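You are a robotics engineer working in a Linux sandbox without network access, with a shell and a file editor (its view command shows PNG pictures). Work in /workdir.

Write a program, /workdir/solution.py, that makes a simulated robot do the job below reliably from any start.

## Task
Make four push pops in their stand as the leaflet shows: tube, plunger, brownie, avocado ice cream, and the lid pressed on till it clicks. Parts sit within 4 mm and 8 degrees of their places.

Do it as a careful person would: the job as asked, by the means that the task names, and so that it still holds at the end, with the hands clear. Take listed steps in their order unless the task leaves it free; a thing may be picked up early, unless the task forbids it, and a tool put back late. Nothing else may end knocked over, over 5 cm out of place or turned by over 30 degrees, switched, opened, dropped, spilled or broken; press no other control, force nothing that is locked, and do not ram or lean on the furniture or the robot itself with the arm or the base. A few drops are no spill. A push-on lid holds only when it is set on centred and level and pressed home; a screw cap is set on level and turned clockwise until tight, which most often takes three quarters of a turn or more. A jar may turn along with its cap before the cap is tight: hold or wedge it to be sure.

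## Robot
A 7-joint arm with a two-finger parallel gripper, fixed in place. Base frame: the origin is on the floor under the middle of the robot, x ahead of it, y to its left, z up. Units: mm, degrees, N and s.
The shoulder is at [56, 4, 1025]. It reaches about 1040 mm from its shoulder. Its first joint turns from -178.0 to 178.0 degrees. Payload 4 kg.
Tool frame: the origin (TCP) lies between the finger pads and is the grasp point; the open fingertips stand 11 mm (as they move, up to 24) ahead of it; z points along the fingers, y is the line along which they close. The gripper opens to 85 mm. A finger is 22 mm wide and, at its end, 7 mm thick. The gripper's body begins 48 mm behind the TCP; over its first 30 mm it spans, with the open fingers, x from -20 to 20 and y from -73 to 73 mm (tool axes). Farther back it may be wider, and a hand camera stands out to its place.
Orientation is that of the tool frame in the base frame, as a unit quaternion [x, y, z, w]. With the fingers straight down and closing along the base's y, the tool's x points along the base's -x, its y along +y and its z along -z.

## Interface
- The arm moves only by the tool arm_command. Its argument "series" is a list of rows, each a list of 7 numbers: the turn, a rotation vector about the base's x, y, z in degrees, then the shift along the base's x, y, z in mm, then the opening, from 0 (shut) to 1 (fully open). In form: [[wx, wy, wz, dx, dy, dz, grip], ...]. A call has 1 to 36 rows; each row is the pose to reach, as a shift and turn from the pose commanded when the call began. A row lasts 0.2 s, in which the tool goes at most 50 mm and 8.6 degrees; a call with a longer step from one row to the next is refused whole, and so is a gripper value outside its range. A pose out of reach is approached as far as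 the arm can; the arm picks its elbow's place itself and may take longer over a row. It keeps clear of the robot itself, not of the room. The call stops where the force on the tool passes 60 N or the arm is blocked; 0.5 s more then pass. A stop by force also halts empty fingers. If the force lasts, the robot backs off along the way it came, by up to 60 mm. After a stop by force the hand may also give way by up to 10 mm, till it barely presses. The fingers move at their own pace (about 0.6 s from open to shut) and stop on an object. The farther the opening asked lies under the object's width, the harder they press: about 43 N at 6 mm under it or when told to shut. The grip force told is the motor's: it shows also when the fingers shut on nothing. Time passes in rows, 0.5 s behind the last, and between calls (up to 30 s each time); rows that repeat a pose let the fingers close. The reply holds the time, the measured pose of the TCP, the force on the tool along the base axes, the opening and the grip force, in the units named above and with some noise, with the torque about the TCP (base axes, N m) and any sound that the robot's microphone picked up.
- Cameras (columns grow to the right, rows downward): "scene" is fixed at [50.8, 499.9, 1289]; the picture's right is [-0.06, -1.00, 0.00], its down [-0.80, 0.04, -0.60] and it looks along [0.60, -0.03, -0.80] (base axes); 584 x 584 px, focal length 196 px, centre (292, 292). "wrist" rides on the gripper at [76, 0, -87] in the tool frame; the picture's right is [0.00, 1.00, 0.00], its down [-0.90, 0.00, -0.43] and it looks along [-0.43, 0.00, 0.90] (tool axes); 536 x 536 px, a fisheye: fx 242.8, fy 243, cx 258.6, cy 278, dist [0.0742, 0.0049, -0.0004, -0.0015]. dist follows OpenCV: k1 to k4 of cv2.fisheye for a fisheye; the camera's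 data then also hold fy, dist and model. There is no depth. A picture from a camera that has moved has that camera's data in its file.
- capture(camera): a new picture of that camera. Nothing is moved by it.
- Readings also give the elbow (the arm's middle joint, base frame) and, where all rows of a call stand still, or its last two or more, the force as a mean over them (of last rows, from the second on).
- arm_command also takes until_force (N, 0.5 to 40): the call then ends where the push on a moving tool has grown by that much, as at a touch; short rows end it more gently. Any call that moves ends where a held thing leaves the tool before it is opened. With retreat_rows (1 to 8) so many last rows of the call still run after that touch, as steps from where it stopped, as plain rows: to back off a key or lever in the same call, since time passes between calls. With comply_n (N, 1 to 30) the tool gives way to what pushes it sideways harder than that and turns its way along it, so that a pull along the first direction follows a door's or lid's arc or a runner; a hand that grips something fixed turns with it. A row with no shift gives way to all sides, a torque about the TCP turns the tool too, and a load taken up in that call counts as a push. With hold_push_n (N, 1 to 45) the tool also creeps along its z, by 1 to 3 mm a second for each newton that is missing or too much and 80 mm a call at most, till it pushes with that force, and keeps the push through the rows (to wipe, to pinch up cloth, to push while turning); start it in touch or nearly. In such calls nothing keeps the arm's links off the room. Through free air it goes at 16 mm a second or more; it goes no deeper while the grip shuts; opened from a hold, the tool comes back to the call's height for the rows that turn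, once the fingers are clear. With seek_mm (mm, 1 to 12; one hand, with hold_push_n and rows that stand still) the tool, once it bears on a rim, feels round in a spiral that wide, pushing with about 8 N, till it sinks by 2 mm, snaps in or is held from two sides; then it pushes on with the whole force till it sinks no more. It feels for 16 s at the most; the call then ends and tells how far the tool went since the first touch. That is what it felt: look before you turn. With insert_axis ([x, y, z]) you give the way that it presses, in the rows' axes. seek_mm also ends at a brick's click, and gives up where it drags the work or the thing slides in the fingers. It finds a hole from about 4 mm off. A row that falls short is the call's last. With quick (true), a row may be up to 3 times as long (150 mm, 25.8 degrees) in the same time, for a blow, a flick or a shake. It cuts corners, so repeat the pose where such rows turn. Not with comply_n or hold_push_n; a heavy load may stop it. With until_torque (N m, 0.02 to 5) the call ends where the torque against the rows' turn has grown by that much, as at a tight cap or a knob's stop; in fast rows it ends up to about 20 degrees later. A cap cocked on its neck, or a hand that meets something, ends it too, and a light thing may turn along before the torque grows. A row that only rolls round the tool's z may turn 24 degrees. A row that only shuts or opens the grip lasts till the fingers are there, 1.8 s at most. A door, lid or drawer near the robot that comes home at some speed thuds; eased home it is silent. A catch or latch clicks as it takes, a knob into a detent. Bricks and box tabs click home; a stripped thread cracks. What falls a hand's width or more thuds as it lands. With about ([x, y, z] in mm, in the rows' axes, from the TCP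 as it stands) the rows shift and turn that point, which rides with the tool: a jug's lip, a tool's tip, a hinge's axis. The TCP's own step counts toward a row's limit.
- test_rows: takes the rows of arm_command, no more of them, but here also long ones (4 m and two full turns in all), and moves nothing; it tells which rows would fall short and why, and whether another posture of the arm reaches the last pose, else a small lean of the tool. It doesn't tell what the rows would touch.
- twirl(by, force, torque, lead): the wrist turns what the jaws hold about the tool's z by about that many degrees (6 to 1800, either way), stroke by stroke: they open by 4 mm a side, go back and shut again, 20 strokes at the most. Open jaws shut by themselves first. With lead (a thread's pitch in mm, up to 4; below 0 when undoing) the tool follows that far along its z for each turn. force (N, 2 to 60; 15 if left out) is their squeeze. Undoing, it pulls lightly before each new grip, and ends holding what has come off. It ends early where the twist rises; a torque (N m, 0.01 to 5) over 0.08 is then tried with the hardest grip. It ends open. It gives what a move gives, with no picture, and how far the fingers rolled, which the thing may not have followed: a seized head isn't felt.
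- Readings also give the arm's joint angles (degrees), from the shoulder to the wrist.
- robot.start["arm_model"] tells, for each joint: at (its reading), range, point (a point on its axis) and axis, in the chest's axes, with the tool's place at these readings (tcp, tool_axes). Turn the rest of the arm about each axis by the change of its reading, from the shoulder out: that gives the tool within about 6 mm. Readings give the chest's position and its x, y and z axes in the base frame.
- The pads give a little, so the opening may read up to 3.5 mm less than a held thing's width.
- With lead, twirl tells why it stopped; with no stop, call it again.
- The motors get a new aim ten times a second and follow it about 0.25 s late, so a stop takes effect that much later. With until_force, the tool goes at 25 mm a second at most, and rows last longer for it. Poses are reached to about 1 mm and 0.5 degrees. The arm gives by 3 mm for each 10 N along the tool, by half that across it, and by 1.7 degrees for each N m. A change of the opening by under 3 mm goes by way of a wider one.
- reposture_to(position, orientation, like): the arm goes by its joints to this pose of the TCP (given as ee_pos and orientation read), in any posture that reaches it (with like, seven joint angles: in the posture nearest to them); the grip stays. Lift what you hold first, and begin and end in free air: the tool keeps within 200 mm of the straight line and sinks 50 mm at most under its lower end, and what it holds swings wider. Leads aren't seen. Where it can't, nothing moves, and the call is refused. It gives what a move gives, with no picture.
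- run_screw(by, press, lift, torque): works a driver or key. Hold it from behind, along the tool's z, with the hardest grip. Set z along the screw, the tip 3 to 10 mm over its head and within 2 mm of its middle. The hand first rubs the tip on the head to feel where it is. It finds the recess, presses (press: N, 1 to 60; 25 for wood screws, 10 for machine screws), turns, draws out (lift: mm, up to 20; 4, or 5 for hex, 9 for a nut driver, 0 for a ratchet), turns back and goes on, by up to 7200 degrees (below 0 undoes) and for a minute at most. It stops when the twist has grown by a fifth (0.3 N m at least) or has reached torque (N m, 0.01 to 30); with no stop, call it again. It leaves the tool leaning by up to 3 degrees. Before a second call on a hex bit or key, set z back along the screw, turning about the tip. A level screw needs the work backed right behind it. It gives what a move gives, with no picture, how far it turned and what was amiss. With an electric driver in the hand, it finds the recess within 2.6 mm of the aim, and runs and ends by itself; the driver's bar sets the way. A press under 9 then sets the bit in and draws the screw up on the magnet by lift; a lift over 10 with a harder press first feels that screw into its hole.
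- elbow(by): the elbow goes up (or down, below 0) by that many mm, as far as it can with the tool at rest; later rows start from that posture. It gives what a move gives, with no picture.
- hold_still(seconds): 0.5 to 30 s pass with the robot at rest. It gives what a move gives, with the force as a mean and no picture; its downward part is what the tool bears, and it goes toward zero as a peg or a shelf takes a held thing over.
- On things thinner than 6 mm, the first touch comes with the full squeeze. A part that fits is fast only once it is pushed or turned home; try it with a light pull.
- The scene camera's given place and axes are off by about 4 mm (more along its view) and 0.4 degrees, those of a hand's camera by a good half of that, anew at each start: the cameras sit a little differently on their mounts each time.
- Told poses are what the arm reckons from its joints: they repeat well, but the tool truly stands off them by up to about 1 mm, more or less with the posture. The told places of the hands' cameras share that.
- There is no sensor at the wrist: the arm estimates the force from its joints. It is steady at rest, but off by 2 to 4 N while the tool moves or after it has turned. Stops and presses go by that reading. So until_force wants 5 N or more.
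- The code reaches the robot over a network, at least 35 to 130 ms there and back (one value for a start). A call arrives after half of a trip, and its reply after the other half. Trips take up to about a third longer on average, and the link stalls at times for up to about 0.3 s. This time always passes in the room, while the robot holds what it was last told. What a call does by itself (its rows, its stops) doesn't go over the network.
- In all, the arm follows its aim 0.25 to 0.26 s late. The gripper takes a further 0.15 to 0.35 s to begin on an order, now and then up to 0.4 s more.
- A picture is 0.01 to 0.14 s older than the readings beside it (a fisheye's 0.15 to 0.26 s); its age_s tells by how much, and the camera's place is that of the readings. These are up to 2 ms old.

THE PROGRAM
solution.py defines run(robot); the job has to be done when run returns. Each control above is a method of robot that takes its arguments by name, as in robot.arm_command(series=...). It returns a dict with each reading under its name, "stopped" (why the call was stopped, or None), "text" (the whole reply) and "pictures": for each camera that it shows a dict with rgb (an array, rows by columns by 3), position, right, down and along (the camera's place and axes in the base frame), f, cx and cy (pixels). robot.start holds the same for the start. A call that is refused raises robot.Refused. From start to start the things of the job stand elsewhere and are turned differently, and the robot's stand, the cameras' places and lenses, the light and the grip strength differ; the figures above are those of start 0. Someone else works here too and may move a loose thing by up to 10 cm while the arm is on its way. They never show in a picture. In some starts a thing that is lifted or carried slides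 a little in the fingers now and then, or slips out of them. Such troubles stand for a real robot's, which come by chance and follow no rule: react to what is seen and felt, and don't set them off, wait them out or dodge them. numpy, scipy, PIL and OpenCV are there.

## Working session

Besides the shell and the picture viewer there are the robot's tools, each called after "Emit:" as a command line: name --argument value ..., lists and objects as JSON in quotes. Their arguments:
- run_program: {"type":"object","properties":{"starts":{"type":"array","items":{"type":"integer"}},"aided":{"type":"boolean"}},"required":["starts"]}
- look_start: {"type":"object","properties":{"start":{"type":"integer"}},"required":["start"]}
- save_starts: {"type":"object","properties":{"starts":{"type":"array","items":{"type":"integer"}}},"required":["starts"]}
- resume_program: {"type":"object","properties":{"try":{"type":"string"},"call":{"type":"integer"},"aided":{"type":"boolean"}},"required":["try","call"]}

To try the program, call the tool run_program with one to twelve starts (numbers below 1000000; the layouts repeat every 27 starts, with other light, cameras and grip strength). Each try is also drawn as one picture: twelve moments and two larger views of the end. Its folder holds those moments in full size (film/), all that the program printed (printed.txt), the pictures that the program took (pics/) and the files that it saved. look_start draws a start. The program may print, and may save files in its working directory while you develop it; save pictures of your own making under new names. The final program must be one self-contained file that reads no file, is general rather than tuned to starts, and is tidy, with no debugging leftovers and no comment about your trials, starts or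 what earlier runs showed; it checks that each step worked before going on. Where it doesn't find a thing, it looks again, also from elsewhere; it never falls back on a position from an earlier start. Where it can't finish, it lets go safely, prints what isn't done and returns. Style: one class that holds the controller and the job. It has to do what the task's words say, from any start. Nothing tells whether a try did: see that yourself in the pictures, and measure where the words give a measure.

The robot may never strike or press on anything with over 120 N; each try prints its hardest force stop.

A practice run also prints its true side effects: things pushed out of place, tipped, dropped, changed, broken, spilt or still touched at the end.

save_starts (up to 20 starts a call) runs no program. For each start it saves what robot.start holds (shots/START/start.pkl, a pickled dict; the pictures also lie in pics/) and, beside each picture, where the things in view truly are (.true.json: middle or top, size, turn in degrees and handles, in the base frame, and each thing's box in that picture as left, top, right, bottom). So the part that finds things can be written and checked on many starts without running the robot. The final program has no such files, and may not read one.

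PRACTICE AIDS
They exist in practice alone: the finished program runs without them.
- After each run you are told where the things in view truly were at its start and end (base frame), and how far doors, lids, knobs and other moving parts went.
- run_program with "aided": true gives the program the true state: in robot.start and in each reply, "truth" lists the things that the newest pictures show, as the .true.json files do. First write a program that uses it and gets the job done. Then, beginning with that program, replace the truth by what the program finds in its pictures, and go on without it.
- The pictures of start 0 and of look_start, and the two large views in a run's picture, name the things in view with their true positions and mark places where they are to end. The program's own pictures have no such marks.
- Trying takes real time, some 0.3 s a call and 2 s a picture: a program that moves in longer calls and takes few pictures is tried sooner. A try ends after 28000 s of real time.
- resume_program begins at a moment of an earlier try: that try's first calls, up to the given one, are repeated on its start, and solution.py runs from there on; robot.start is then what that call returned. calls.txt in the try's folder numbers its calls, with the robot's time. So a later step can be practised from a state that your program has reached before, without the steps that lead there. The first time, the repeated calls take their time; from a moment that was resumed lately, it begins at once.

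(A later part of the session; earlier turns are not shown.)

```bash
cd /workdir && cat src/00_head.py src/10_optics.py
```

```text
"""Assembles four push pops in their stand: tubes, plungers, brownies, ice cream, lids.

Lengths are in mm and angles in degrees. A part is a centre and an axis; a tool pose is
a position and a matrix whose columns are the tool's axes.
"""
from types import SimpleNamespace as Record

import cv2
import numpy as np
from scipy.spatial.transform import Rotation

UP = np.array([0.0, 0.0, 1.0])

# Heights of the table and of what stands on it.
TABLE, TRAY_FLOOR, RACK_TOP, SOCKET_FLOOR, SOCKET_RIM, TUBE_RIM = 740, 744, 780, 818, 832, 892
SOCKETS = np.array([-114.0, -38.0, 38.0, 114.0])

# Each part is made of cylinders (from, to, radius) along its axis; the first is gripped.
SHAPES = {
    "tube": [(-37.0, 37.0, 25.0)],
    "plunger": [(-4.0, 4.0, 21.5), (-68.0, -4.0, 3.5)],
    "brownie": [(-11.0, 11.0, 21.0)],
    "ice cream": [(-15.0, 15.0, 21.0)],
    "lid": [(-5.5, 5.5, 28.5)],
}
# The height of each part's centre in a finished push pop, in the order of assembly.
SEATS = {"tube": 855.0, "plunger": 829.0, "brownie": 844.0, "ice cream": 870.0, "lid": 886.5}
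# How far along a part's axis, from its centre, the fingers reach.
FINGER_LEVELS = {"tube": 14.0, "plunger": -7.0, "brownie": -5.0, "ice cream": -4.0, "lid": -2.5}
# The angles between the fingers and a part's axis at which grips are tried.
LEANS = np.arange(-175.0, 181.0, 5.0)
# The height of the TCP between places, and how far over a place it stops to look.
TRAVEL, HOVER = 1005.0, 75.0

# Where the tool goes to look over the table: ahead of and left of the stand, yaw, height.
SURVEY = [(0, -76, 90, 965), (20, 100, 60, 1005), (20, 290, 20, 1005), (30, -80, 0, 1005), (40, -260, -10, 1005),
          (-140, -250, -80, 1005), (-140, -40, -140, 1005), (-150, 150, -110, 1005), (-150, 350, -90, 1005),
          (0, 76, -90, 965)]

# The arm: each joint's axis, the link that follows it, and the range in which it works well.
HINGES = np.array([(0, 0, 1), (0, 1, 0), (0, 0, -1), (0, 1, 0), (0, 0, -1), (0, 1, 0), (0, 0, -1)], float)
LINKS = np.array([(0, 0, 0), (0, -11.8, 0), (0, 0, 420.8), (0, 12.8, 0), (0, 0, 314.4), (0, 0, 0), (0, 0, 309.5)])
JOINT_RANGE = np.array([(-170, -120, -170, 18, -170, -113, -170), (170, 120, 170, 141, 170, 113, 170)])

# From the logarithms of red, green and blue to lightness, warmth and greenness.
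TONES = np.float32([[1 / 3, 1, -0.5], [1 / 3, 0, 1], [1 / 3, -1, -0.5]])

# Scores, out of 1, from which a part seen in the pictures is taken as likely or as sure.
LIKELY, SURE = 0.3, 0.55


def unit(v):
    return v / (np.linalg.norm(v, axis=-1, keepdims=True) + 1e-12)


def heading(degrees):
    """The level unit vector at this angle from the base's x."""
    a = np.radians(degrees)
    return np.stack([np.cos(a), np.sin(a), np.zeros_like(a)], -1)


def bearing(v):
    return np.degrees(np.arctan2(v[..., 1], v[..., 0]))


def wrap(degrees):
    return (degrees + 180.0) % 360.0 - 180.0


def angle(a, b):
    return np.degrees(np.arccos(np.clip(np.sum(a * b, -1), -1, 1)))


def ramp(value, zero, one):
    return np.clip((value - zero) / (one - zero), 0, 1)


def turn(vector):
    """The matrices of rotation vectors."""
    return Rotation.from_rotvec(np.reshape(vector, (-1, 3)), degrees=True).as_matrix().reshape(*np.shape(vector), 3)


def turn_between(start, end):
    return Rotation.from_matrix(end @ start.T).as_rotvec(degrees=True)


def swing(a, b):
    """The rotation vector of the shortest turn from direction a to b."""
    return unit(np.cross(a, b)) * angle(a, b)[..., None]


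def across(axis):
    """Two directions at right angles to an axis and to each other."""
    first = unit(np.cross(axis, [0.48, 0.36, -0.8]))
    return first, np.cross(axis, first)


def fingers_down(yaw):
    """Tool axes with the fingers straight down and the camera toward this bearing."""
    x = heading(yaw)
    return np.stack([x, heading(yaw - 90.0), 0 * x - UP], -1)


def tool_yaw(axes):
    """The bearing of the camera once the tool is swung upright."""
    return bearing((turn(swing(axes[..., 2], -UP)) @ axes)[..., 0])


def fingertip(opening):
    """How far the fingertips stand ahead of the TCP."""
    return np.interp(opening, [0, 25, 43, 60, 72, 85], [24.3, 23.8, 22.0, 19.0, 15.7, 11.0])


def finger_sections(opening):
    """Cuts through one finger from its tip to the palm: half x, inner y, outer y, z."""
    tip, half = fingertip(opening), opening / 2
    knuckle = 57 + 0.19 * opening
    return np.array([[11, half, half + 7.5, tip], [11, half, half + 14, tip - 6],
                     [13.5, half, half + 31, tip - 42], [20, half - 3, half + 32, tip - 46],
                     [20, half - 15, knuckle, -60], [20, 0, knuckle - 6, -98]])


def block(centre, axes, half):
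    return Record(centre=np.array(centre, float), axes=axes, half=np.array(half, float))


def rods(part):
    """A part as solids for distance()."""
    return [Record(centre=part.centre + part.axis * (low + high) / 2, axis=part.axis,
                   half=np.array([radius, (high - low) / 2]))
            for low, high, radius in SHAPES[part.kind]]


def distance(points, solids):
    """Signed distance from each point to the nearest of these blocks and rods."""
    nearest = np.full(points.shape[:-1], 999.0)
    for solid in solids:
        offset = points - solid.centre
        if len(solid.half) == 3:
            beyond = np.abs(offset @ solid.axes) - solid.half
        else:
            along = offset @ solid.axis
            out = np.sqrt(np.maximum(np.sum(offset * offset, -1) - along * along, 0))
            beyond = np.stack([out, np.abs(along)], -1) - solid.half
        outside = np.linalg.norm(np.maximum(beyond, 0), axis=-1)
        nearest = np.minimum(nearest, outside + np.minimum(beyond.max(-1), 0))
    return nearest


def lens_radius(view, theta):
    square = theta * theta
    k = view.dist
    return theta * (1 + square * (k[0] + square * (k[1] + square * (k[2] + square * k[3]))))


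def project(view, points):
    local = ((points - view.eye) @ view.axes.T).astype(np.float32)
    if view.dist is None:
        scale = 1 / np.maximum(local[..., 2], 1.0)
    else:
        out = np.hypot(local[..., 0], local[..., 1]) + 1e-6
        scale = lens_radius(view, np.minimum(np.arctan2(out, local[..., 2]), 1.6)) / out
    return local[..., :2] * scale[..., None] * view.focal + view.middle


def rays(view, pixels):
    """The directions in which these pixels of a fisheye view look."""
    flat = (pixels - view.middle) / view.focal
    thetas = np.linspace(0, 1.6, 200)
    theta = np.interp(np.linalg.norm(flat, axis=-1), lens_radius(view, thetas), thetas)[..., None]
    return np.concatenate([unit(flat) * np.sin(theta), np.cos(theta)], -1) @ view.axes


def sample(image, pixels):
    flat = pixels.reshape(-1, 2).astype(np.float32)
    padded = np.pad(flat, ((0, -len(flat) % 256), (0, 0))).reshape(-1, 256, 2)
    values = cv2.remap(image, padded, None, cv2.INTER_LINEAR)
    return values.reshape(-1, *image.shape[2:])[:len(flat)].reshape(pixels.shape[:-1] + image.shape[2:])


def in_sight(view, points, pixels):
    return np.linalg.norm(points - view.eye, axis=-1) < sample(view.depth, pixels)


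def blur(image, sigma):
    return cv2.GaussianBlur(image, (0, 0), sigma)


def edge_field(tone):
    """Edge strength, from 0 to 1, times the cosine and sine of twice the edge's normal."""
    dx = cv2.Scharr(tone, -1, 1, 0, scale=1 / 32)
    dy = cv2.Scharr(tone, -1, 0, 1, scale=1 / 32)
    field = blur(cv2.merge([(dx * dx - dy * dy).sum(2), 2 * (dx * dy).sum(2)]), 0.6)
    size = np.linalg.norm(field, axis=2)
    return field / (size + 0.35 * blur(size, 2.5) + 0.012 ** 2)[..., None]


def likeness(view, what):
    """How much each pixel has the colour of this thing, judged against the table's wood."""
    if what not in view.likeness:
        light, warm, green = cv2.split(view.tone - view.wood)
        plain = ramp(np.abs(green), 0.11, 0.06)
        view.likeness[what] = {
            "wood": lambda: plain * ramp(np.abs(warm), 0.25, 0.15) * ramp(light, -0.9, -0.5),
            "rack": lambda: ramp(0.4 * warm - green, 0.02, 0.07) * ramp(warm, -0.08, 0.0),
            "stand": lambda: ramp(green, -0.06, -0.13) * ramp(warm, 0.0, -0.1),
            "grey": lambda: plain * ramp(warm, -0.18, -0.3),
            "tube": lambda: plain * ramp(light, -1.1, -0.6) * ramp(warm + 0.6 * np.maximum(light, 0), 0.15, -0.3) * 2,
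            "plunger": lambda: plain * ramp(warm, -0.2, -0.36) * ramp(light, -0.9, -0.1),
            "brownie": lambda: ramp(light, -0.25, -0.5) * ramp(green, -0.025, -0.055) * ramp(green, -0.19, -0.14),
            "ice cream": lambda: ramp(green, 0.1, 0.18) * ramp(np.abs(warm + 0.1), 0.28, 0.16),
            "lid": lambda: ramp(green, 0.08, 0.16) * ramp(warm, -0.04, 0.12),
        }[what]().astype(np.float32)
    return view.likeness[what]


def circle(centre, axis, radius, count):
    """Points and tangents round circles; centres and axes may come in stacks."""
    first, second = (v[..., None, :] for v in across(axis))
    a = np.arange(count)[:, None] * (2 * np.pi / count)
    return (centre[..., None, :] + radius * (first * np.cos(a) + second * np.sin(a)),
            second * np.cos(a) - first * np.sin(a))


def outline(kind, centre, axis, eye, count):
    """Points, tangents and visibility of the edges of a part, for a stack of its poses."""
    height = np.sum((eye - centre) * axis, -1, keepdims=True)
    sideways = eye - centre - height * axis
    away = np.linalg.norm(sideways, axis=-1, keepdims=True) + 1e-6
    toward = sideways / away
    pieces = []
    for low, high, radius in SHAPES[kind]:
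        if radius > 10:
            for level, faces_eye in ((low, height < low), (high, height > high)):
                middle = centre + level * axis
                points, tangents = circle(middle, axis, radius, count)
                front = np.sum((points - middle[:, None]) * sideways[:, None], -1) > radius ** 2
                pieces.append((points, tangents, front | faces_eye | (kind == "tube")))
        steps = max(1, round((high - low) * count / 160))
        levels = low + (high - low) * (np.arange(steps)[:, None] + 0.5) / steps
        cosine = np.minimum(radius / away, 1)
        for side in (-1, 1):
            out = cosine * toward + side * np.sqrt(1 - cosine ** 2) * np.cross(axis, toward)
            points = (centre + radius * out)[:, None] + levels * axis[:, None]
            seen = np.repeat(cosine < 0.9, steps, 1)
            if radius < 10:
                share = (high - levels.T) / np.maximum(height - levels.T, 1e-6)
                seen &= (height < high) | (share * away > SHAPES[kind][0][2] + 2)
            pieces.append((points, np.broadcast_to(axis[:, None], points.shape), seen))
    return [np.concatenate(column, 1) for column in zip(*pieces)]


def filling(kind, centre, axis):
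    """Points spread through the inside of a part, for a stack of its poses."""
    points = []
    for low, high, radius in SHAPES[kind]:
        if radius > 10:
            points += [circle(centre + level * axis, axis, radius - 5, 6)[0] for level in (low + 4, high - 4)]
            points.append(centre[:, None])
        else:
            points.append(centre[:, None] + np.linspace(low + 3, high - 8, 8)[:, None] * axis[:, None])
    return np.concatenate(points, 1)


def corners(kind, centre, axis):
    """Points on the rims of a part and at the tip of its stick, for a stack of its poses."""
    (low, high, radius), *stick = SHAPES[kind]
    points = [circle(centre + level * axis, axis, radius, 12)[0] for level in (low, high)]
    points += [centre[:, None] + np.linspace(high, low, 6)[:, None] * axis[:, None] for low, high, _ in stick]
    return np.concatenate(points, 1)


def halo(kind, centre, axis, eye):
    """Points that show just outside a part, for a stack of its poses."""
    low, high, radius = SHAPES[kind][0]
    sight, axis = unit(centre - eye), axis[:, None]
    out = circle(0 * centre, sight, 1, 10)[0]
    along = np.sum(out * axis, -1, keepdims=True)
    points = [np.where(along > 0, high, low) * axis + radius * unit(out - along * axis) + 6 * out]
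    for low, high, radius in SHAPES[kind][1:]:
        aside = unit(np.cross(axis, sight[:, None])) * (radius + 6)
        points += [(low + np.array([[5], [25]])) * axis + side * aside for side in (-1, 1)]
    return centre[:, None] + np.concatenate(points, 1)


def trace(view, points, tangents):
    """Where edge points lie in a picture, and their normals there."""
    pixels = project(view, points)
    along = unit(project(view, points + 0.5 * tangents) - pixels)
    return pixels, along[..., ::-1] * np.float32([1, -1])


def edge_support(view, pixels, normals):
    field = sample(view.edges, pixels)
    x, y = normals[..., 0], normals[..., 1]
    return field[..., 0] * (x * x - y * y) + field[..., 1] * 2 * x * y


def resemblance(views, kind, centre, axis):
    """How well the edges and the colour in these views bear out each pose of a part."""
    sums = np.zeros((3, 2, len(centre)))
    inside = filling(kind, centre, axis)
    for view in views:
        points, tangents, seen = outline(kind, centre, axis, view.eye, 20)
        pixels, normals = trace(view, points, tangents)
        seen = seen & in_sight(view, points, pixels)
        sums[0] += (edge_support(view, pixels, normals) * seen).sum(1), seen.sum(1)
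        for total, points in zip(sums[1:], (inside, halo(kind, centre, axis, view.eye))):
            pixels = project(view, points)
            seen = in_sight(view, points, pixels)
            total += (sample(likeness(view, kind), pixels) * seen).sum(1), seen.sum(1)
    return sums[:, 0] / (sums[:, 1] + [[20], [1], [0.1]])


def nearest_edges(view, pixels, normals, reach):
    """How far along each normal the likeliest edge lies, and how clear it is."""
    steps = np.arange(-reach - 1, reach + 1.1, 0.5, dtype=np.float32)
    line = pixels[:, None] + steps[:, None] * normals[:, None]
    along = normals[:, None, ::-1] * np.float32([1, -1])
    profile = sum(sample(view.rgb, line + shift * along) for shift in (-1.2, 0, 1.2)) + 30
    profile = profile / profile.mean(1, keepdims=True) @ TONES
    slope = np.linalg.norm(profile[:, 2:] - profile[:, :-2], axis=-1)
    before, here, after = slope[:, :-2], slope[:, 1:-1], slope[:, 2:]
    clarity = here ** 2 / (here ** 2 + 0.025 ** 2) * ((here >= before) & (here > after))
    best = np.arange(len(pixels)), np.argmax(clarity * np.sqrt(here) * np.exp(-(steps[2:-2] / reach) ** 2), 1)
    bend = np.minimum(before - 2 * here + after, -1e-9)
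    return (steps[2:-2] + np.clip(0.25 * (before - after) / bend, -0.5, 0.5))[best], clarity[best]


def robust_step(slopes, gaps, weights, x, spread, widths):
    """The change of x that closes most of the gaps, paying ever less heed to the wide ones."""
    step = np.zeros(len(x))
    for width in widths:
        weighted = slopes.T * (weights / (1 + ((gaps - slopes @ step) / width) ** 2))
        step = np.linalg.solve(weighted @ slopes + np.diag(spread ** -2), weighted @ gaps - x / spread ** 2)
    return step


def fit_edges(model, spread, reaches=(4, 3, 2, 2, 1.5)):
    """The parameters that lay a model on the pictures' edges, held near zero by their spread.

    model(parameters) gives, for each picture, its view, points, tangents and visibility.
    """
    spread = np.array(spread, float)
    x = np.zeros(len(spread))
    for reach in reaches:
        nudged = [model(x + 0.05 * step) for step in np.eye(len(x))]
        slopes, gaps, weights = [], [], []
        for index, (view, points, tangents, seen) in enumerate(model(x)):
            pixels, normals = trace(view, points, tangents)
            gap, clarity = nearest_edges(view, pixels, normals, reach)
            slopes.append(np.stack([np.sum((project(*other[index][:2]) - pixels) * normals, -1) / 0.05
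                                    for other in nudged], 1))
            gaps.append(gap)
            weights.append(clarity * (seen & in_sight(view, points, pixels)))
        slopes, gaps, weights = (np.concatenate(v).astype(float) for v in (slopes, gaps, weights))
        x += robust_step(slopes, gaps, weights, x, spread, reach * np.array([1, 0.5, 0.3, 0.3]))
    return x


def mosaic(views, images, points, doubt=0.01):
    """The mean of these images over the views that see each point; doubt dims what few see."""
    total = count = 0.0
    for view, image in zip(views, images):
        pixels = project(view, points)
        weight = in_sight(view, points, pixels) * (300 / np.linalg.norm(points - view.eye, axis=-1)) ** 2
        total, count = total + weight * sample(image, pixels), count + weight
    return np.float32(total / (count + doubt))


def border(half_x, half_y):
    """Points round a rectangle, about 8 mm apart."""
    xs, ys = (np.linspace(-half, half, int(half / 4) + 2) for half in (half_x, half_y))
    return np.array([(x, side * half_y, 0) for x in xs for side in (-1, 1)]
                    + [(side * half_x, y, 0) for y in ys for side in (-1, 1)])


def top_edges(solid):
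    """Points and tangents round the top of a block."""
    points = border(*solid.half[:2]) + solid.half[2] * UP
    tangents = np.where(np.abs(points[:, :1]) < solid.half[0], [1, 0, 0], [0, 1, 0])
    return solid.centre + points @ solid.axes.T, tangents @ solid.axes.T


def best_placing(grid, layers, yaws):
    """Slide and turn patterns over maps laid on a level grid; give score, place and yaw.

    Each layer is a map and the points of the pattern at which it is averaged.
    """
    rows, columns = grid[1, 0] - grid[0, 0], grid[0, 1] - grid[0, 0]
    to_cells = np.stack([rows, columns], 1) / (rows @ rows)
    best = (-np.inf, None, None)
    for yaw in yaws:
        score = 0
        for image, pattern in layers:
            cells = np.round(pattern @ turn(yaw * UP).T @ to_cells).astype(int)
            size = np.abs(cells).max()
            kernel = np.zeros((2 * size + 1,) * 2, np.float32)
            np.add.at(kernel, tuple((cells + size).T), 1 / len(cells))
            score = score + cv2.filter2D(image, -1, kernel, borderType=cv2.BORDER_CONSTANT)
        cell = np.unravel_index(np.argmax(score), score.shape)
        if score[cell] > best[0]:
            best = (score[cell], grid[cell].copy(), yaw)
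    return best


def level_grid(origin, yaw, ahead, left, step):
    """Points on the floor plane, over these ranges ahead of and left of an origin."""
    return (origin * [1, 1, 0] + np.arange(*ahead, step)[:, None, None] * heading(yaw)
            + np.arange(*left, step)[None, :, None] * heading(yaw + 90.0))
```

```bash
cd /workdir && cat src/20_arm.py src/30_class.py src/50_move.py
```

```text
def arm_pose(joints):
    """The TCP, the tool's axes, the joints' axes and their places, all from the shoulder."""
    frame, place, hinges, places = np.eye(3), np.zeros(3), [], []
    for joint, hinge, link in zip(turn(joints[:, None] * HINGES), HINGES, LINKS):
        hinges.append(frame @ hinge)
        places.append(place)
        frame = frame @ joint
        place = place + frame @ link
    return place, frame * [-1, -1, 1], np.array(hinges), np.array(places)


def plain_posture(position, axes):
    """Joint angles, with the elbow straight up, for stacks of tool poses from the shoulder."""
    upper, fore, hand = LINKS[[2, 4, 6], 2]
    aside = -LINKS[:, 1].sum()
    wrist = position - hand * axes[..., 2]
    out = np.sqrt(np.maximum(wrist[..., 0] ** 2 + wrist[..., 1] ** 2 - aside ** 2, 1))
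    waist = bearing(wrist) + np.degrees(np.arctan2(aside, out))
    elbow = np.arccos(np.clip((out ** 2 + wrist[..., 2] ** 2 - upper ** 2 - fore ** 2) / (2 * upper * fore), -1, 1))
    lift = np.arctan2(out, wrist[..., 2]) - np.arctan2(fore * np.sin(elbow), upper + fore * np.cos(elbow))
    lift, elbow = np.degrees(lift), np.degrees(elbow)
    rest = turn(-(lift + elbow)[..., None] * HINGES[1]) @ turn(-waist[..., None] * UP) @ (axes * [-1, -1, 1])
    side = np.where(rest[..., 0, 2] < 0, -1, 1)
    twist = -bearing(side[..., None] * rest[..., :, 2])
    roll = bearing(-side[..., None] * rest[..., 2, :])
    return np.stack([waist, lift, 0 * lift, elbow, twist, side * angle(rest[..., 2], UP), roll], -1)


def joint_room(joints):
    """Degrees to the nearest end of a joint's working range."""
    return np.minimum(joints - JOINT_RANGE[0], JOINT_RANGE[1] - joints).min(-1)


def follow(joints, position, axes):
    """The joint angles at which the arm arrives when a row sends its tool to a pose nearby."""
    for _ in range(3):
        place, frame, hinges, places = arm_pose(joints)
        slopes = np.vstack([np.cross(hinges, place - places).T / 1000, hinges.T])
        error = np.r_[(position - place) / 1000, np.radians(turn_between(frame, axes))]
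        joints = joints + np.degrees(np.linalg.lstsq(slopes, error, rcond=None)[0])
    return joints


def line(start, end, step=40.0, step_turn=7.0):
    """Tool poses along the straight way from one pose to another, without the first."""
    shift, rotation = end[0] - start[0], turn_between(start[1], end[1])
    count = int(max(np.linalg.norm(shift) / step, np.linalg.norm(rotation) / step_turn)) + 1
    return [(start[0] + share * shift, turn(share * rotation) @ start[1]) for share in np.arange(1, count + 1) / count]


def hand_balls(opening):
    """Balls (x, y, z, radius) in the tool's frame that cover the hand, with a margin on its body."""
    sections = finger_sections(opening)
    levels = sections[0, 3] - np.array([0, 6, 13, 20, 27, 34, 42, 47, 58, 70, 85, 105])
    cuts = np.stack([np.interp(-levels, -sections[:, 3], column) for column in sections.T], 1)
    balls = [(x * share, side * y, z, 0.035 * (levels[0] - z)) for x, inner, outer, z in cuts
             for side in (-1, 1) for share, y in ((-1, inner), (-1, outer), (0, outer), (1, outer), (1, inner))]
    balls += [(0, 0, z, 46) for z in range(-115, -260, -28)]
    balls += [(x, 0, -96, 25) for x in (45, 62, 80)]
    balls += [(-38, y, z, 21) for y in (-14, 14) for z in (-88, -104)]
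    balls += [(60, y, -149, 25) for y in (-30, 0, 30)]
    return np.array(balls + [(0, 0, -280, 72), (0, 0, -310, 84)], float)


def raised(pose, height):
    """A tool pose lifted without moving it along the line on which the fingers close."""
    closing = pose[1][..., 1]
    return pose[0] + height * unit(UP - closing[..., 2:] * closing), pose[1]


def carried(part, pose):
    """A part given in the tool's frame, in the base frame."""
    return Record(kind=part.kind, centre=pose[0] + pose[1] @ part.centre, axis=pose[1] @ part.axis)


def in_tool(part, pose):
    return Record(kind=part.kind, centre=(part.centre - pose[0]) @ pose[1], axis=part.axis @ pose[1])


def grips(part, hold):
    """A part's width, and tool poses by lean and yaw that hold it by its rim, stick or faces."""
    low, high, radius = SHAPES[part.kind][hold == "stick"]
    lean, yaw = np.meshgrid([-90.0, 90.0] if hold == "faces" else LEANS,
                            np.arange(0, 360, 7.5) + bearing(part.axis), indexing="ij")
    hinge = [1, 0, 0] if hold == "faces" else [0, 1, 0]
    axes = turn(swing(UP, unit(part.axis + 1e-6))) @ fingers_down(yaw) @ turn(lean[..., None] * hinge)
    width, aside, level, depth = 2 * radius, 0 * lean, 0 * lean, 6
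    if hold == "faces":
        width, depth = high - low, -7
    elif hold == "stick":
        level = level - 25
    else:
        aside = np.clip(lean / 9, -5, 5)
        over_corner = 6 * np.cos(np.radians(lean)) + (11 - np.abs(aside)) * np.abs(np.sin(np.radians(lean)))
        level = FINGER_LEVELS[part.kind] + np.maximum(over_corner, 6)
    pinch = np.stack([-aside, 0 * lean, 0 * lean + fingertip(width) - depth], -1)
    return width, part.centre + level[..., None] * part.axis - (axes @ pinch[..., None])[..., 0], axes


class PushPopMaker:
    """The controller and the job."""

    def __init__(self, robot):
        self.robot = robot
        self.random = np.random.default_rng(0)
        self.read(robot.start)
        self.aim = (self.position, self.axes)
        self.opening = 85.0
        self.shoulder = np.array(robot.start["chest position"], float)
        self.shoulder[:2] += robot.start["arm_model"]["point"][0][:2]
        camera = robot.start["pictures"]["wrist"]
        self.camera_place = (camera["position"] - self.position) @ self.axes
        self.camera_axes = np.array([camera[name] for name in ("right", "down", "along")]) @ self.axes
        self.mount_error = np.zeros(6)
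        self.wood = np.float32([4.9, 0.58, 0.02])
        self.stand = None
        self.fixtures = {}
        self.loose = []
        self.seated = [[] for _ in SOCKETS]

    def read(self, reply):
        self.reply = reply
        self.position = np.array(reply["ee_pos"], float)
        self.axes = Rotation.from_quat(reply["orientation"]).as_matrix()
        self.joints = np.array(reply["joint angles"], float)
        self.width = reply["width"]

    # Moving

    def send(self, poses, **options):
        """Take the tool through these poses; False if it was stopped or fell short."""
        for first in range(0, len(poses), 36):
            batch = poses[first:first + 36]
            rows = [[*turn_between(self.aim[1], axes), *(position - self.aim[0]), self.opening / 85]
                    for position, axes in batch]
            self.read(self.robot.arm_command(series=np.array(rows).tolist(), **options))
            if self.reply["stopped"] or "out of reach" in self.reply["text"]:
                self.aim = (self.position, self.axes)
                return False
            self.aim = batch[-1]
        return True

    def move(self, *poses, step=40.0, **options):
        return self.send([row for start, end in zip((self.aim,) + poses, poses) for row in line(start, end, step)], **options)

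    def set_opening(self, opening):
        if opening != self.opening:
            self.opening = float(np.clip(opening, 0, 85))
            self.send([self.aim])

    def hub(self, position, yaw, height=TRAVEL):
        """A pose in free air near this one, fingers down, that the arm reaches in its plain posture."""
        position = position * [1, 1, 0] + height * UP
        for _ in range(4):
            for name, direction in (("wall", self.stand.yaw + 90), ("leaflet", self.stand.yaw + 180)):
                position = position + max(0, 135 - distance(position, self.solids(name))) * heading(direction)
            out = (position - self.shoulder) * [1, 1, 0]
            position = position - out + unit(out) * np.clip(np.linalg.norm(out), 270, 640 - 0.5 * (height - TRAVEL))
        return position, fingers_down(bearing(out) + np.clip(wrap(yaw - bearing(out)), -165, 165))

    def travel(self, hub):
        """Go by the joints from one pose in free air to another."""
        posture = plain_posture(hub[0] - self.shoulder, hub[1])
        if np.abs(posture - self.joints).max() < 2:
            return self.move(hub)
        try:
            self.read(self.robot.reposture_to(position=hub[0].tolist(), like=posture.tolist(),
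                                              orientation=Rotation.from_matrix(hub[1]).as_quat().tolist()))
        except self.robot.Refused:
            way = [arm_pose(self.joints + (posture - self.joints) * share) for share in np.linspace(0.1, 1, 10)]
            return self.move(*[(position + self.shoulder, axes) for position, axes, _, _ in way])
        self.aim = (self.position, self.axes) if self.reply["stopped"] else hub
        return not self.reply["stopped"]

    def look_from(self, hub):
        self.travel(hub)
        return self.look()

    # Planning

    def obstacles(self, but=None):
        parts = [part for part in self.loose + sum(self.seated, []) if part is not but]
        rims = [Record(centre=self.spot(0, left, SOCKET_FLOOR), axis=UP, half=np.array([30.0, 14.0])) for left in SOCKETS]
        column = Record(centre=self.shoulder, axis=UP, half=np.array([60.0, 400.0]))
        column.centre = column.centre - 340 * UP
        return self.solids(*self.fixtures) + rims + [column] + [solid for part in parts for solid in rods(part)]

    def clearance(self, position, axes, balls, obstacles):
        """The least gap between balls that ride with the tool and the obstacles, for a stack of poses."""
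        points = position[:, None] + balls[:, :3] @ np.swapaxes(axes, 1, 2)
        gaps = np.full(points.shape[:2], 50.0)
        for solid in obstacles:
            reach = np.abs(solid.axes) @ solid.half if len(solid.half) == 3 else solid.half[0] + np.abs(solid.axis) * solid.half[1]
            if np.all(np.abs(position - solid.centre).min(0) < reach + 400):
                near = points[..., 2] - balls[:, 3] < solid.centre[2] + reach[2] + 15
                gaps[near] = np.minimum(gaps[near], distance(points[near], [solid]) - np.broadcast_to(balls[:, 3], near.shape)[near])
        return gaps.min(1)

    def options(self, part, hold, play, lift=None):
        """Every grip on a part with its cost, infinite where the hand has no room or the arm no reach.

        The fingers are to open by the play; with a lift, their lowest corner is brought to that height.
        """
        width, position, axes = grips(part, hold)
        tips = position[..., 2] + fingertip(width) * axes[..., 2, 2] - 11 * np.abs(axes[..., 2, 0])
        if lift is not None:
            position = position + (lift - tips)[..., None] * UP
        tilt, roll = angle(axes[..., 2], -UP), 90 - angle(axes[..., 1], UP)
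        room = np.minimum(*(joint_room(plain_posture(position + height * UP - self.shoulder, axes)) for height in (0, HOVER)))
        usable = (tilt < 81) & (np.abs(roll) < 35) & (room > 0)
        cost = np.full(tilt.shape, np.inf)
        if usable.any():
            balls = np.vstack([hand_balls(width + play), hand_balls(width)[:10]])
            low = (position[usable][:, 2:] + axes[usable][:, 2] @ balls[:, :3].T - balls[:, 3]).min(1) - self.floor_under(part.centre)
            gap = self.clearance(position[usable], axes[usable], balls, self.obstacles(part.beside))
            comfort = (0.6 * (tilt / 45) ** 2 + 0.5 * (roll / 15) ** 2 + ramp(room, 14, 0) ** 2)[usable]
            cost[usable] = np.where((gap > 1.5) & (low > 1.9), comfort + 2 * ramp(gap, 12, 1.5) ** 3, np.inf)
        return Record(part=part, width=width, play=play, position=position, axes=axes, cost=cost)

    def route(self, pose, opening, held, but):
        """Poses that lead from a hub to where the tool hovers, on to just over this pose; or None."""
        obstacles = self.obstacles(but)
        load = np.pad(corners(held.kind, held.centre[None], held.axis[None])[0], ((0, 0), (0, 1)), constant_values=4)
        hub, near = self.hub(pose[0] - 100 * pose[1][:, 2], tool_yaw(pose[1])), raised(pose, 25)
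        for back, rise in ((0, 0), (0, 60), (25, 0), (25, 60), (0, 120), (50, 0), (50, 60)):
            hover = (raised(pose, HOVER)[0] - back * unit(pose[1][:, 2] * [1, 1, 0]), pose[1])
            ways = [hub, raised(hover, rise), hover] if rise else [hub, hover]
            steps = [step for start, end in zip(ways, ways[1:]) for step in line(start, end, 15)]
            last = line(hover, near, 15)
            room = self.clearance(*map(np.array, zip(*steps, *last)), hand_balls(opening), obstacles)
            wanted = np.minimum(np.arange(len(room), 0, -1) * 0.8, 10)
            if np.any(room < wanted) or self.clearance(*map(np.array, zip(*steps)), load, obstacles).min() < 3:
                continue
            joints = plain_posture(hub[0] - self.shoulder, hub[1])
            for position, axes in steps[::2] + [hover, near, pose]:
                joints = follow(joints, position - self.shoulder, axes)
                elbow = arm_pose(joints)[3][3] + self.shoulder
                if joint_room(joints) < -2 or distance(elbow, self.solids("wall")) < 85:
                    break
            else:
                return ways
        return None

    def pair(self, pick, put, limit=np.inf):
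        """The cheapest grip that serves both to pick a part up and to put it down, with its routes."""
        for _ in range(120):
            totals = pick.cost.min(1) + put.cost.min(1)
            lean = np.argmin(totals)
            if totals[lean] >= limit:
                break
            ends = []
            for end in (pick, put):
                yaw = np.argmin(end.cost[lean])
                pose = end.position[lean, yaw], end.axes[lean, yaw]
                held = ends[0].held if ends else in_tool(pick.part, pose)
                route = self.route(pose, end.width + end.play, held, pick.part.beside)
                if route is None:
                    end.cost[lean, yaw] = np.inf
                    break
                ends.append(Record(part=end.part, pose=pose, route=route, held=held, width=end.width, play=end.play))
            else:
                return Record(cost=totals[lean], pick=ends[0], put=ends[1])
        return None

    def pick_options(self, part, hold="rim"):
        """Grips on a loose part, with the fingers well open or, failing room for that, barely."""
        part = Record(**vars(part), beside=part)
        wide, narrow = (self.options(part, hold, play) for play in (14, 7))
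        narrow.cost += 0.7
        return wide, narrow

    def put_options(self, kind, socket):
        """Grips with which a part can be put in its place; what goes in a tube is let go over its rim."""
        tube = self.seated[socket][0] if self.seated[socket] else None
        centre = tube.centre + 37 * tube.axis if tube else self.spot(0, SOCKETS[socket], 0)
        part = Record(kind=kind, centre=centre * [1, 1, 0] + SEATS[kind] * UP, axis=UP, beside=tube)
        put = self.options(part, "rim", 9, None if kind in ("tube", "lid") else TUBE_RIM + 2)
        put.cost += (LEANS[:, None] / (25 if kind == "lid" else 45)) ** 2
        return put

    def plan(self, parts, puts):
        """The cheapest way to take one of these parts to one of these places."""
        best = None
        picks = [pick for part in parts for pick in self.pick_options(part)]
        ways = [(pick, socket) for pick in picks for socket in puts]
        for pick, socket in sorted(ways, key=lambda way: np.min(way[0].cost.min(1) + puts[way[1]].cost.min(1))):
            plan = self.pair(pick, puts[socket], best.cost if best else np.inf)
            if plan:
                best, plan.socket = plan, socket
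        return best

    def free_spots(self, part):
        """A few places on the table with room round them, the roomiest first."""
        grid = level_grid(self.stand.centre, self.stand.yaw, (-300, 260), (-400, 480), 10).reshape(-1, 3)
        room = np.minimum(distance(grid + (TABLE + 10) * UP, self.obstacles(part)), self.table_margin(grid) - 10)
        out = np.linalg.norm((grid - self.shoulder)[:, :2], axis=1)
        worth = np.where(room > 45, np.minimum(room, 100) - 0.2 * np.maximum(np.abs(out - 480) - 110, 0), -np.inf)
        spots = []
        while len(spots) < 4 and worth.max() > 0:
            spots.append(grid[np.argmax(worth)])
            worth[np.linalg.norm(grid - spots[-1], axis=1) < 70] = -np.inf
        return spots

    def detour(self, part, puts):
        """The cheapest way to lay a part down elsewhere, so that it can then be gripped well."""
        onward = np.min([put.cost.min(1) for put in puts.values()], 0)
        rests = []
        for spot in self.free_spots(part):
            slope = 0.27 * (part.kind == "plunger")
            lying = [unit(heading(yaw) + slope * UP) for yaw in np.arange(0.0, 360, 30)]
            for axis in lying if part.kind == "plunger" else [UP] + lying * (part.axis[2] < 0.5):
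                points = corners(part.kind, spot[None], axis[None])[0]
                centre = spot + (TABLE + 1.5 - points[:24, 2].min()) * UP
                rest = Record(kind=part.kind, centre=centre, axis=axis, beside=part)
                if distance(points + centre - spot, self.obstacles(part)).min() > 12:
                    rests.append((np.min(self.options(rest, "rim", 20).cost.min(1) + onward), rest))
        best = None
        holds = ("rim", "stick", "faces") if part.kind == "plunger" else ("rim",)
        picks = {hold: self.pick_options(part, hold) for hold in holds}
        for cost, rest in sorted(rests, key=lambda entry: entry[0])[:8]:
            if cost == np.inf or not any(self.pair(self.options(rest, "rim", 20), put, cost + 1) for put in puts.values()):
                continue
            for hold in holds:
                put = self.options(rest, hold, 16)
                for pick in picks[hold]:
                    plan = self.pair(pick, put, 2 * (best.cost - cost) if best else np.inf)
                    if plan:
                        best, plan.cost, plan.socket = plan, plan.cost / 2 + cost, None
        return best
```

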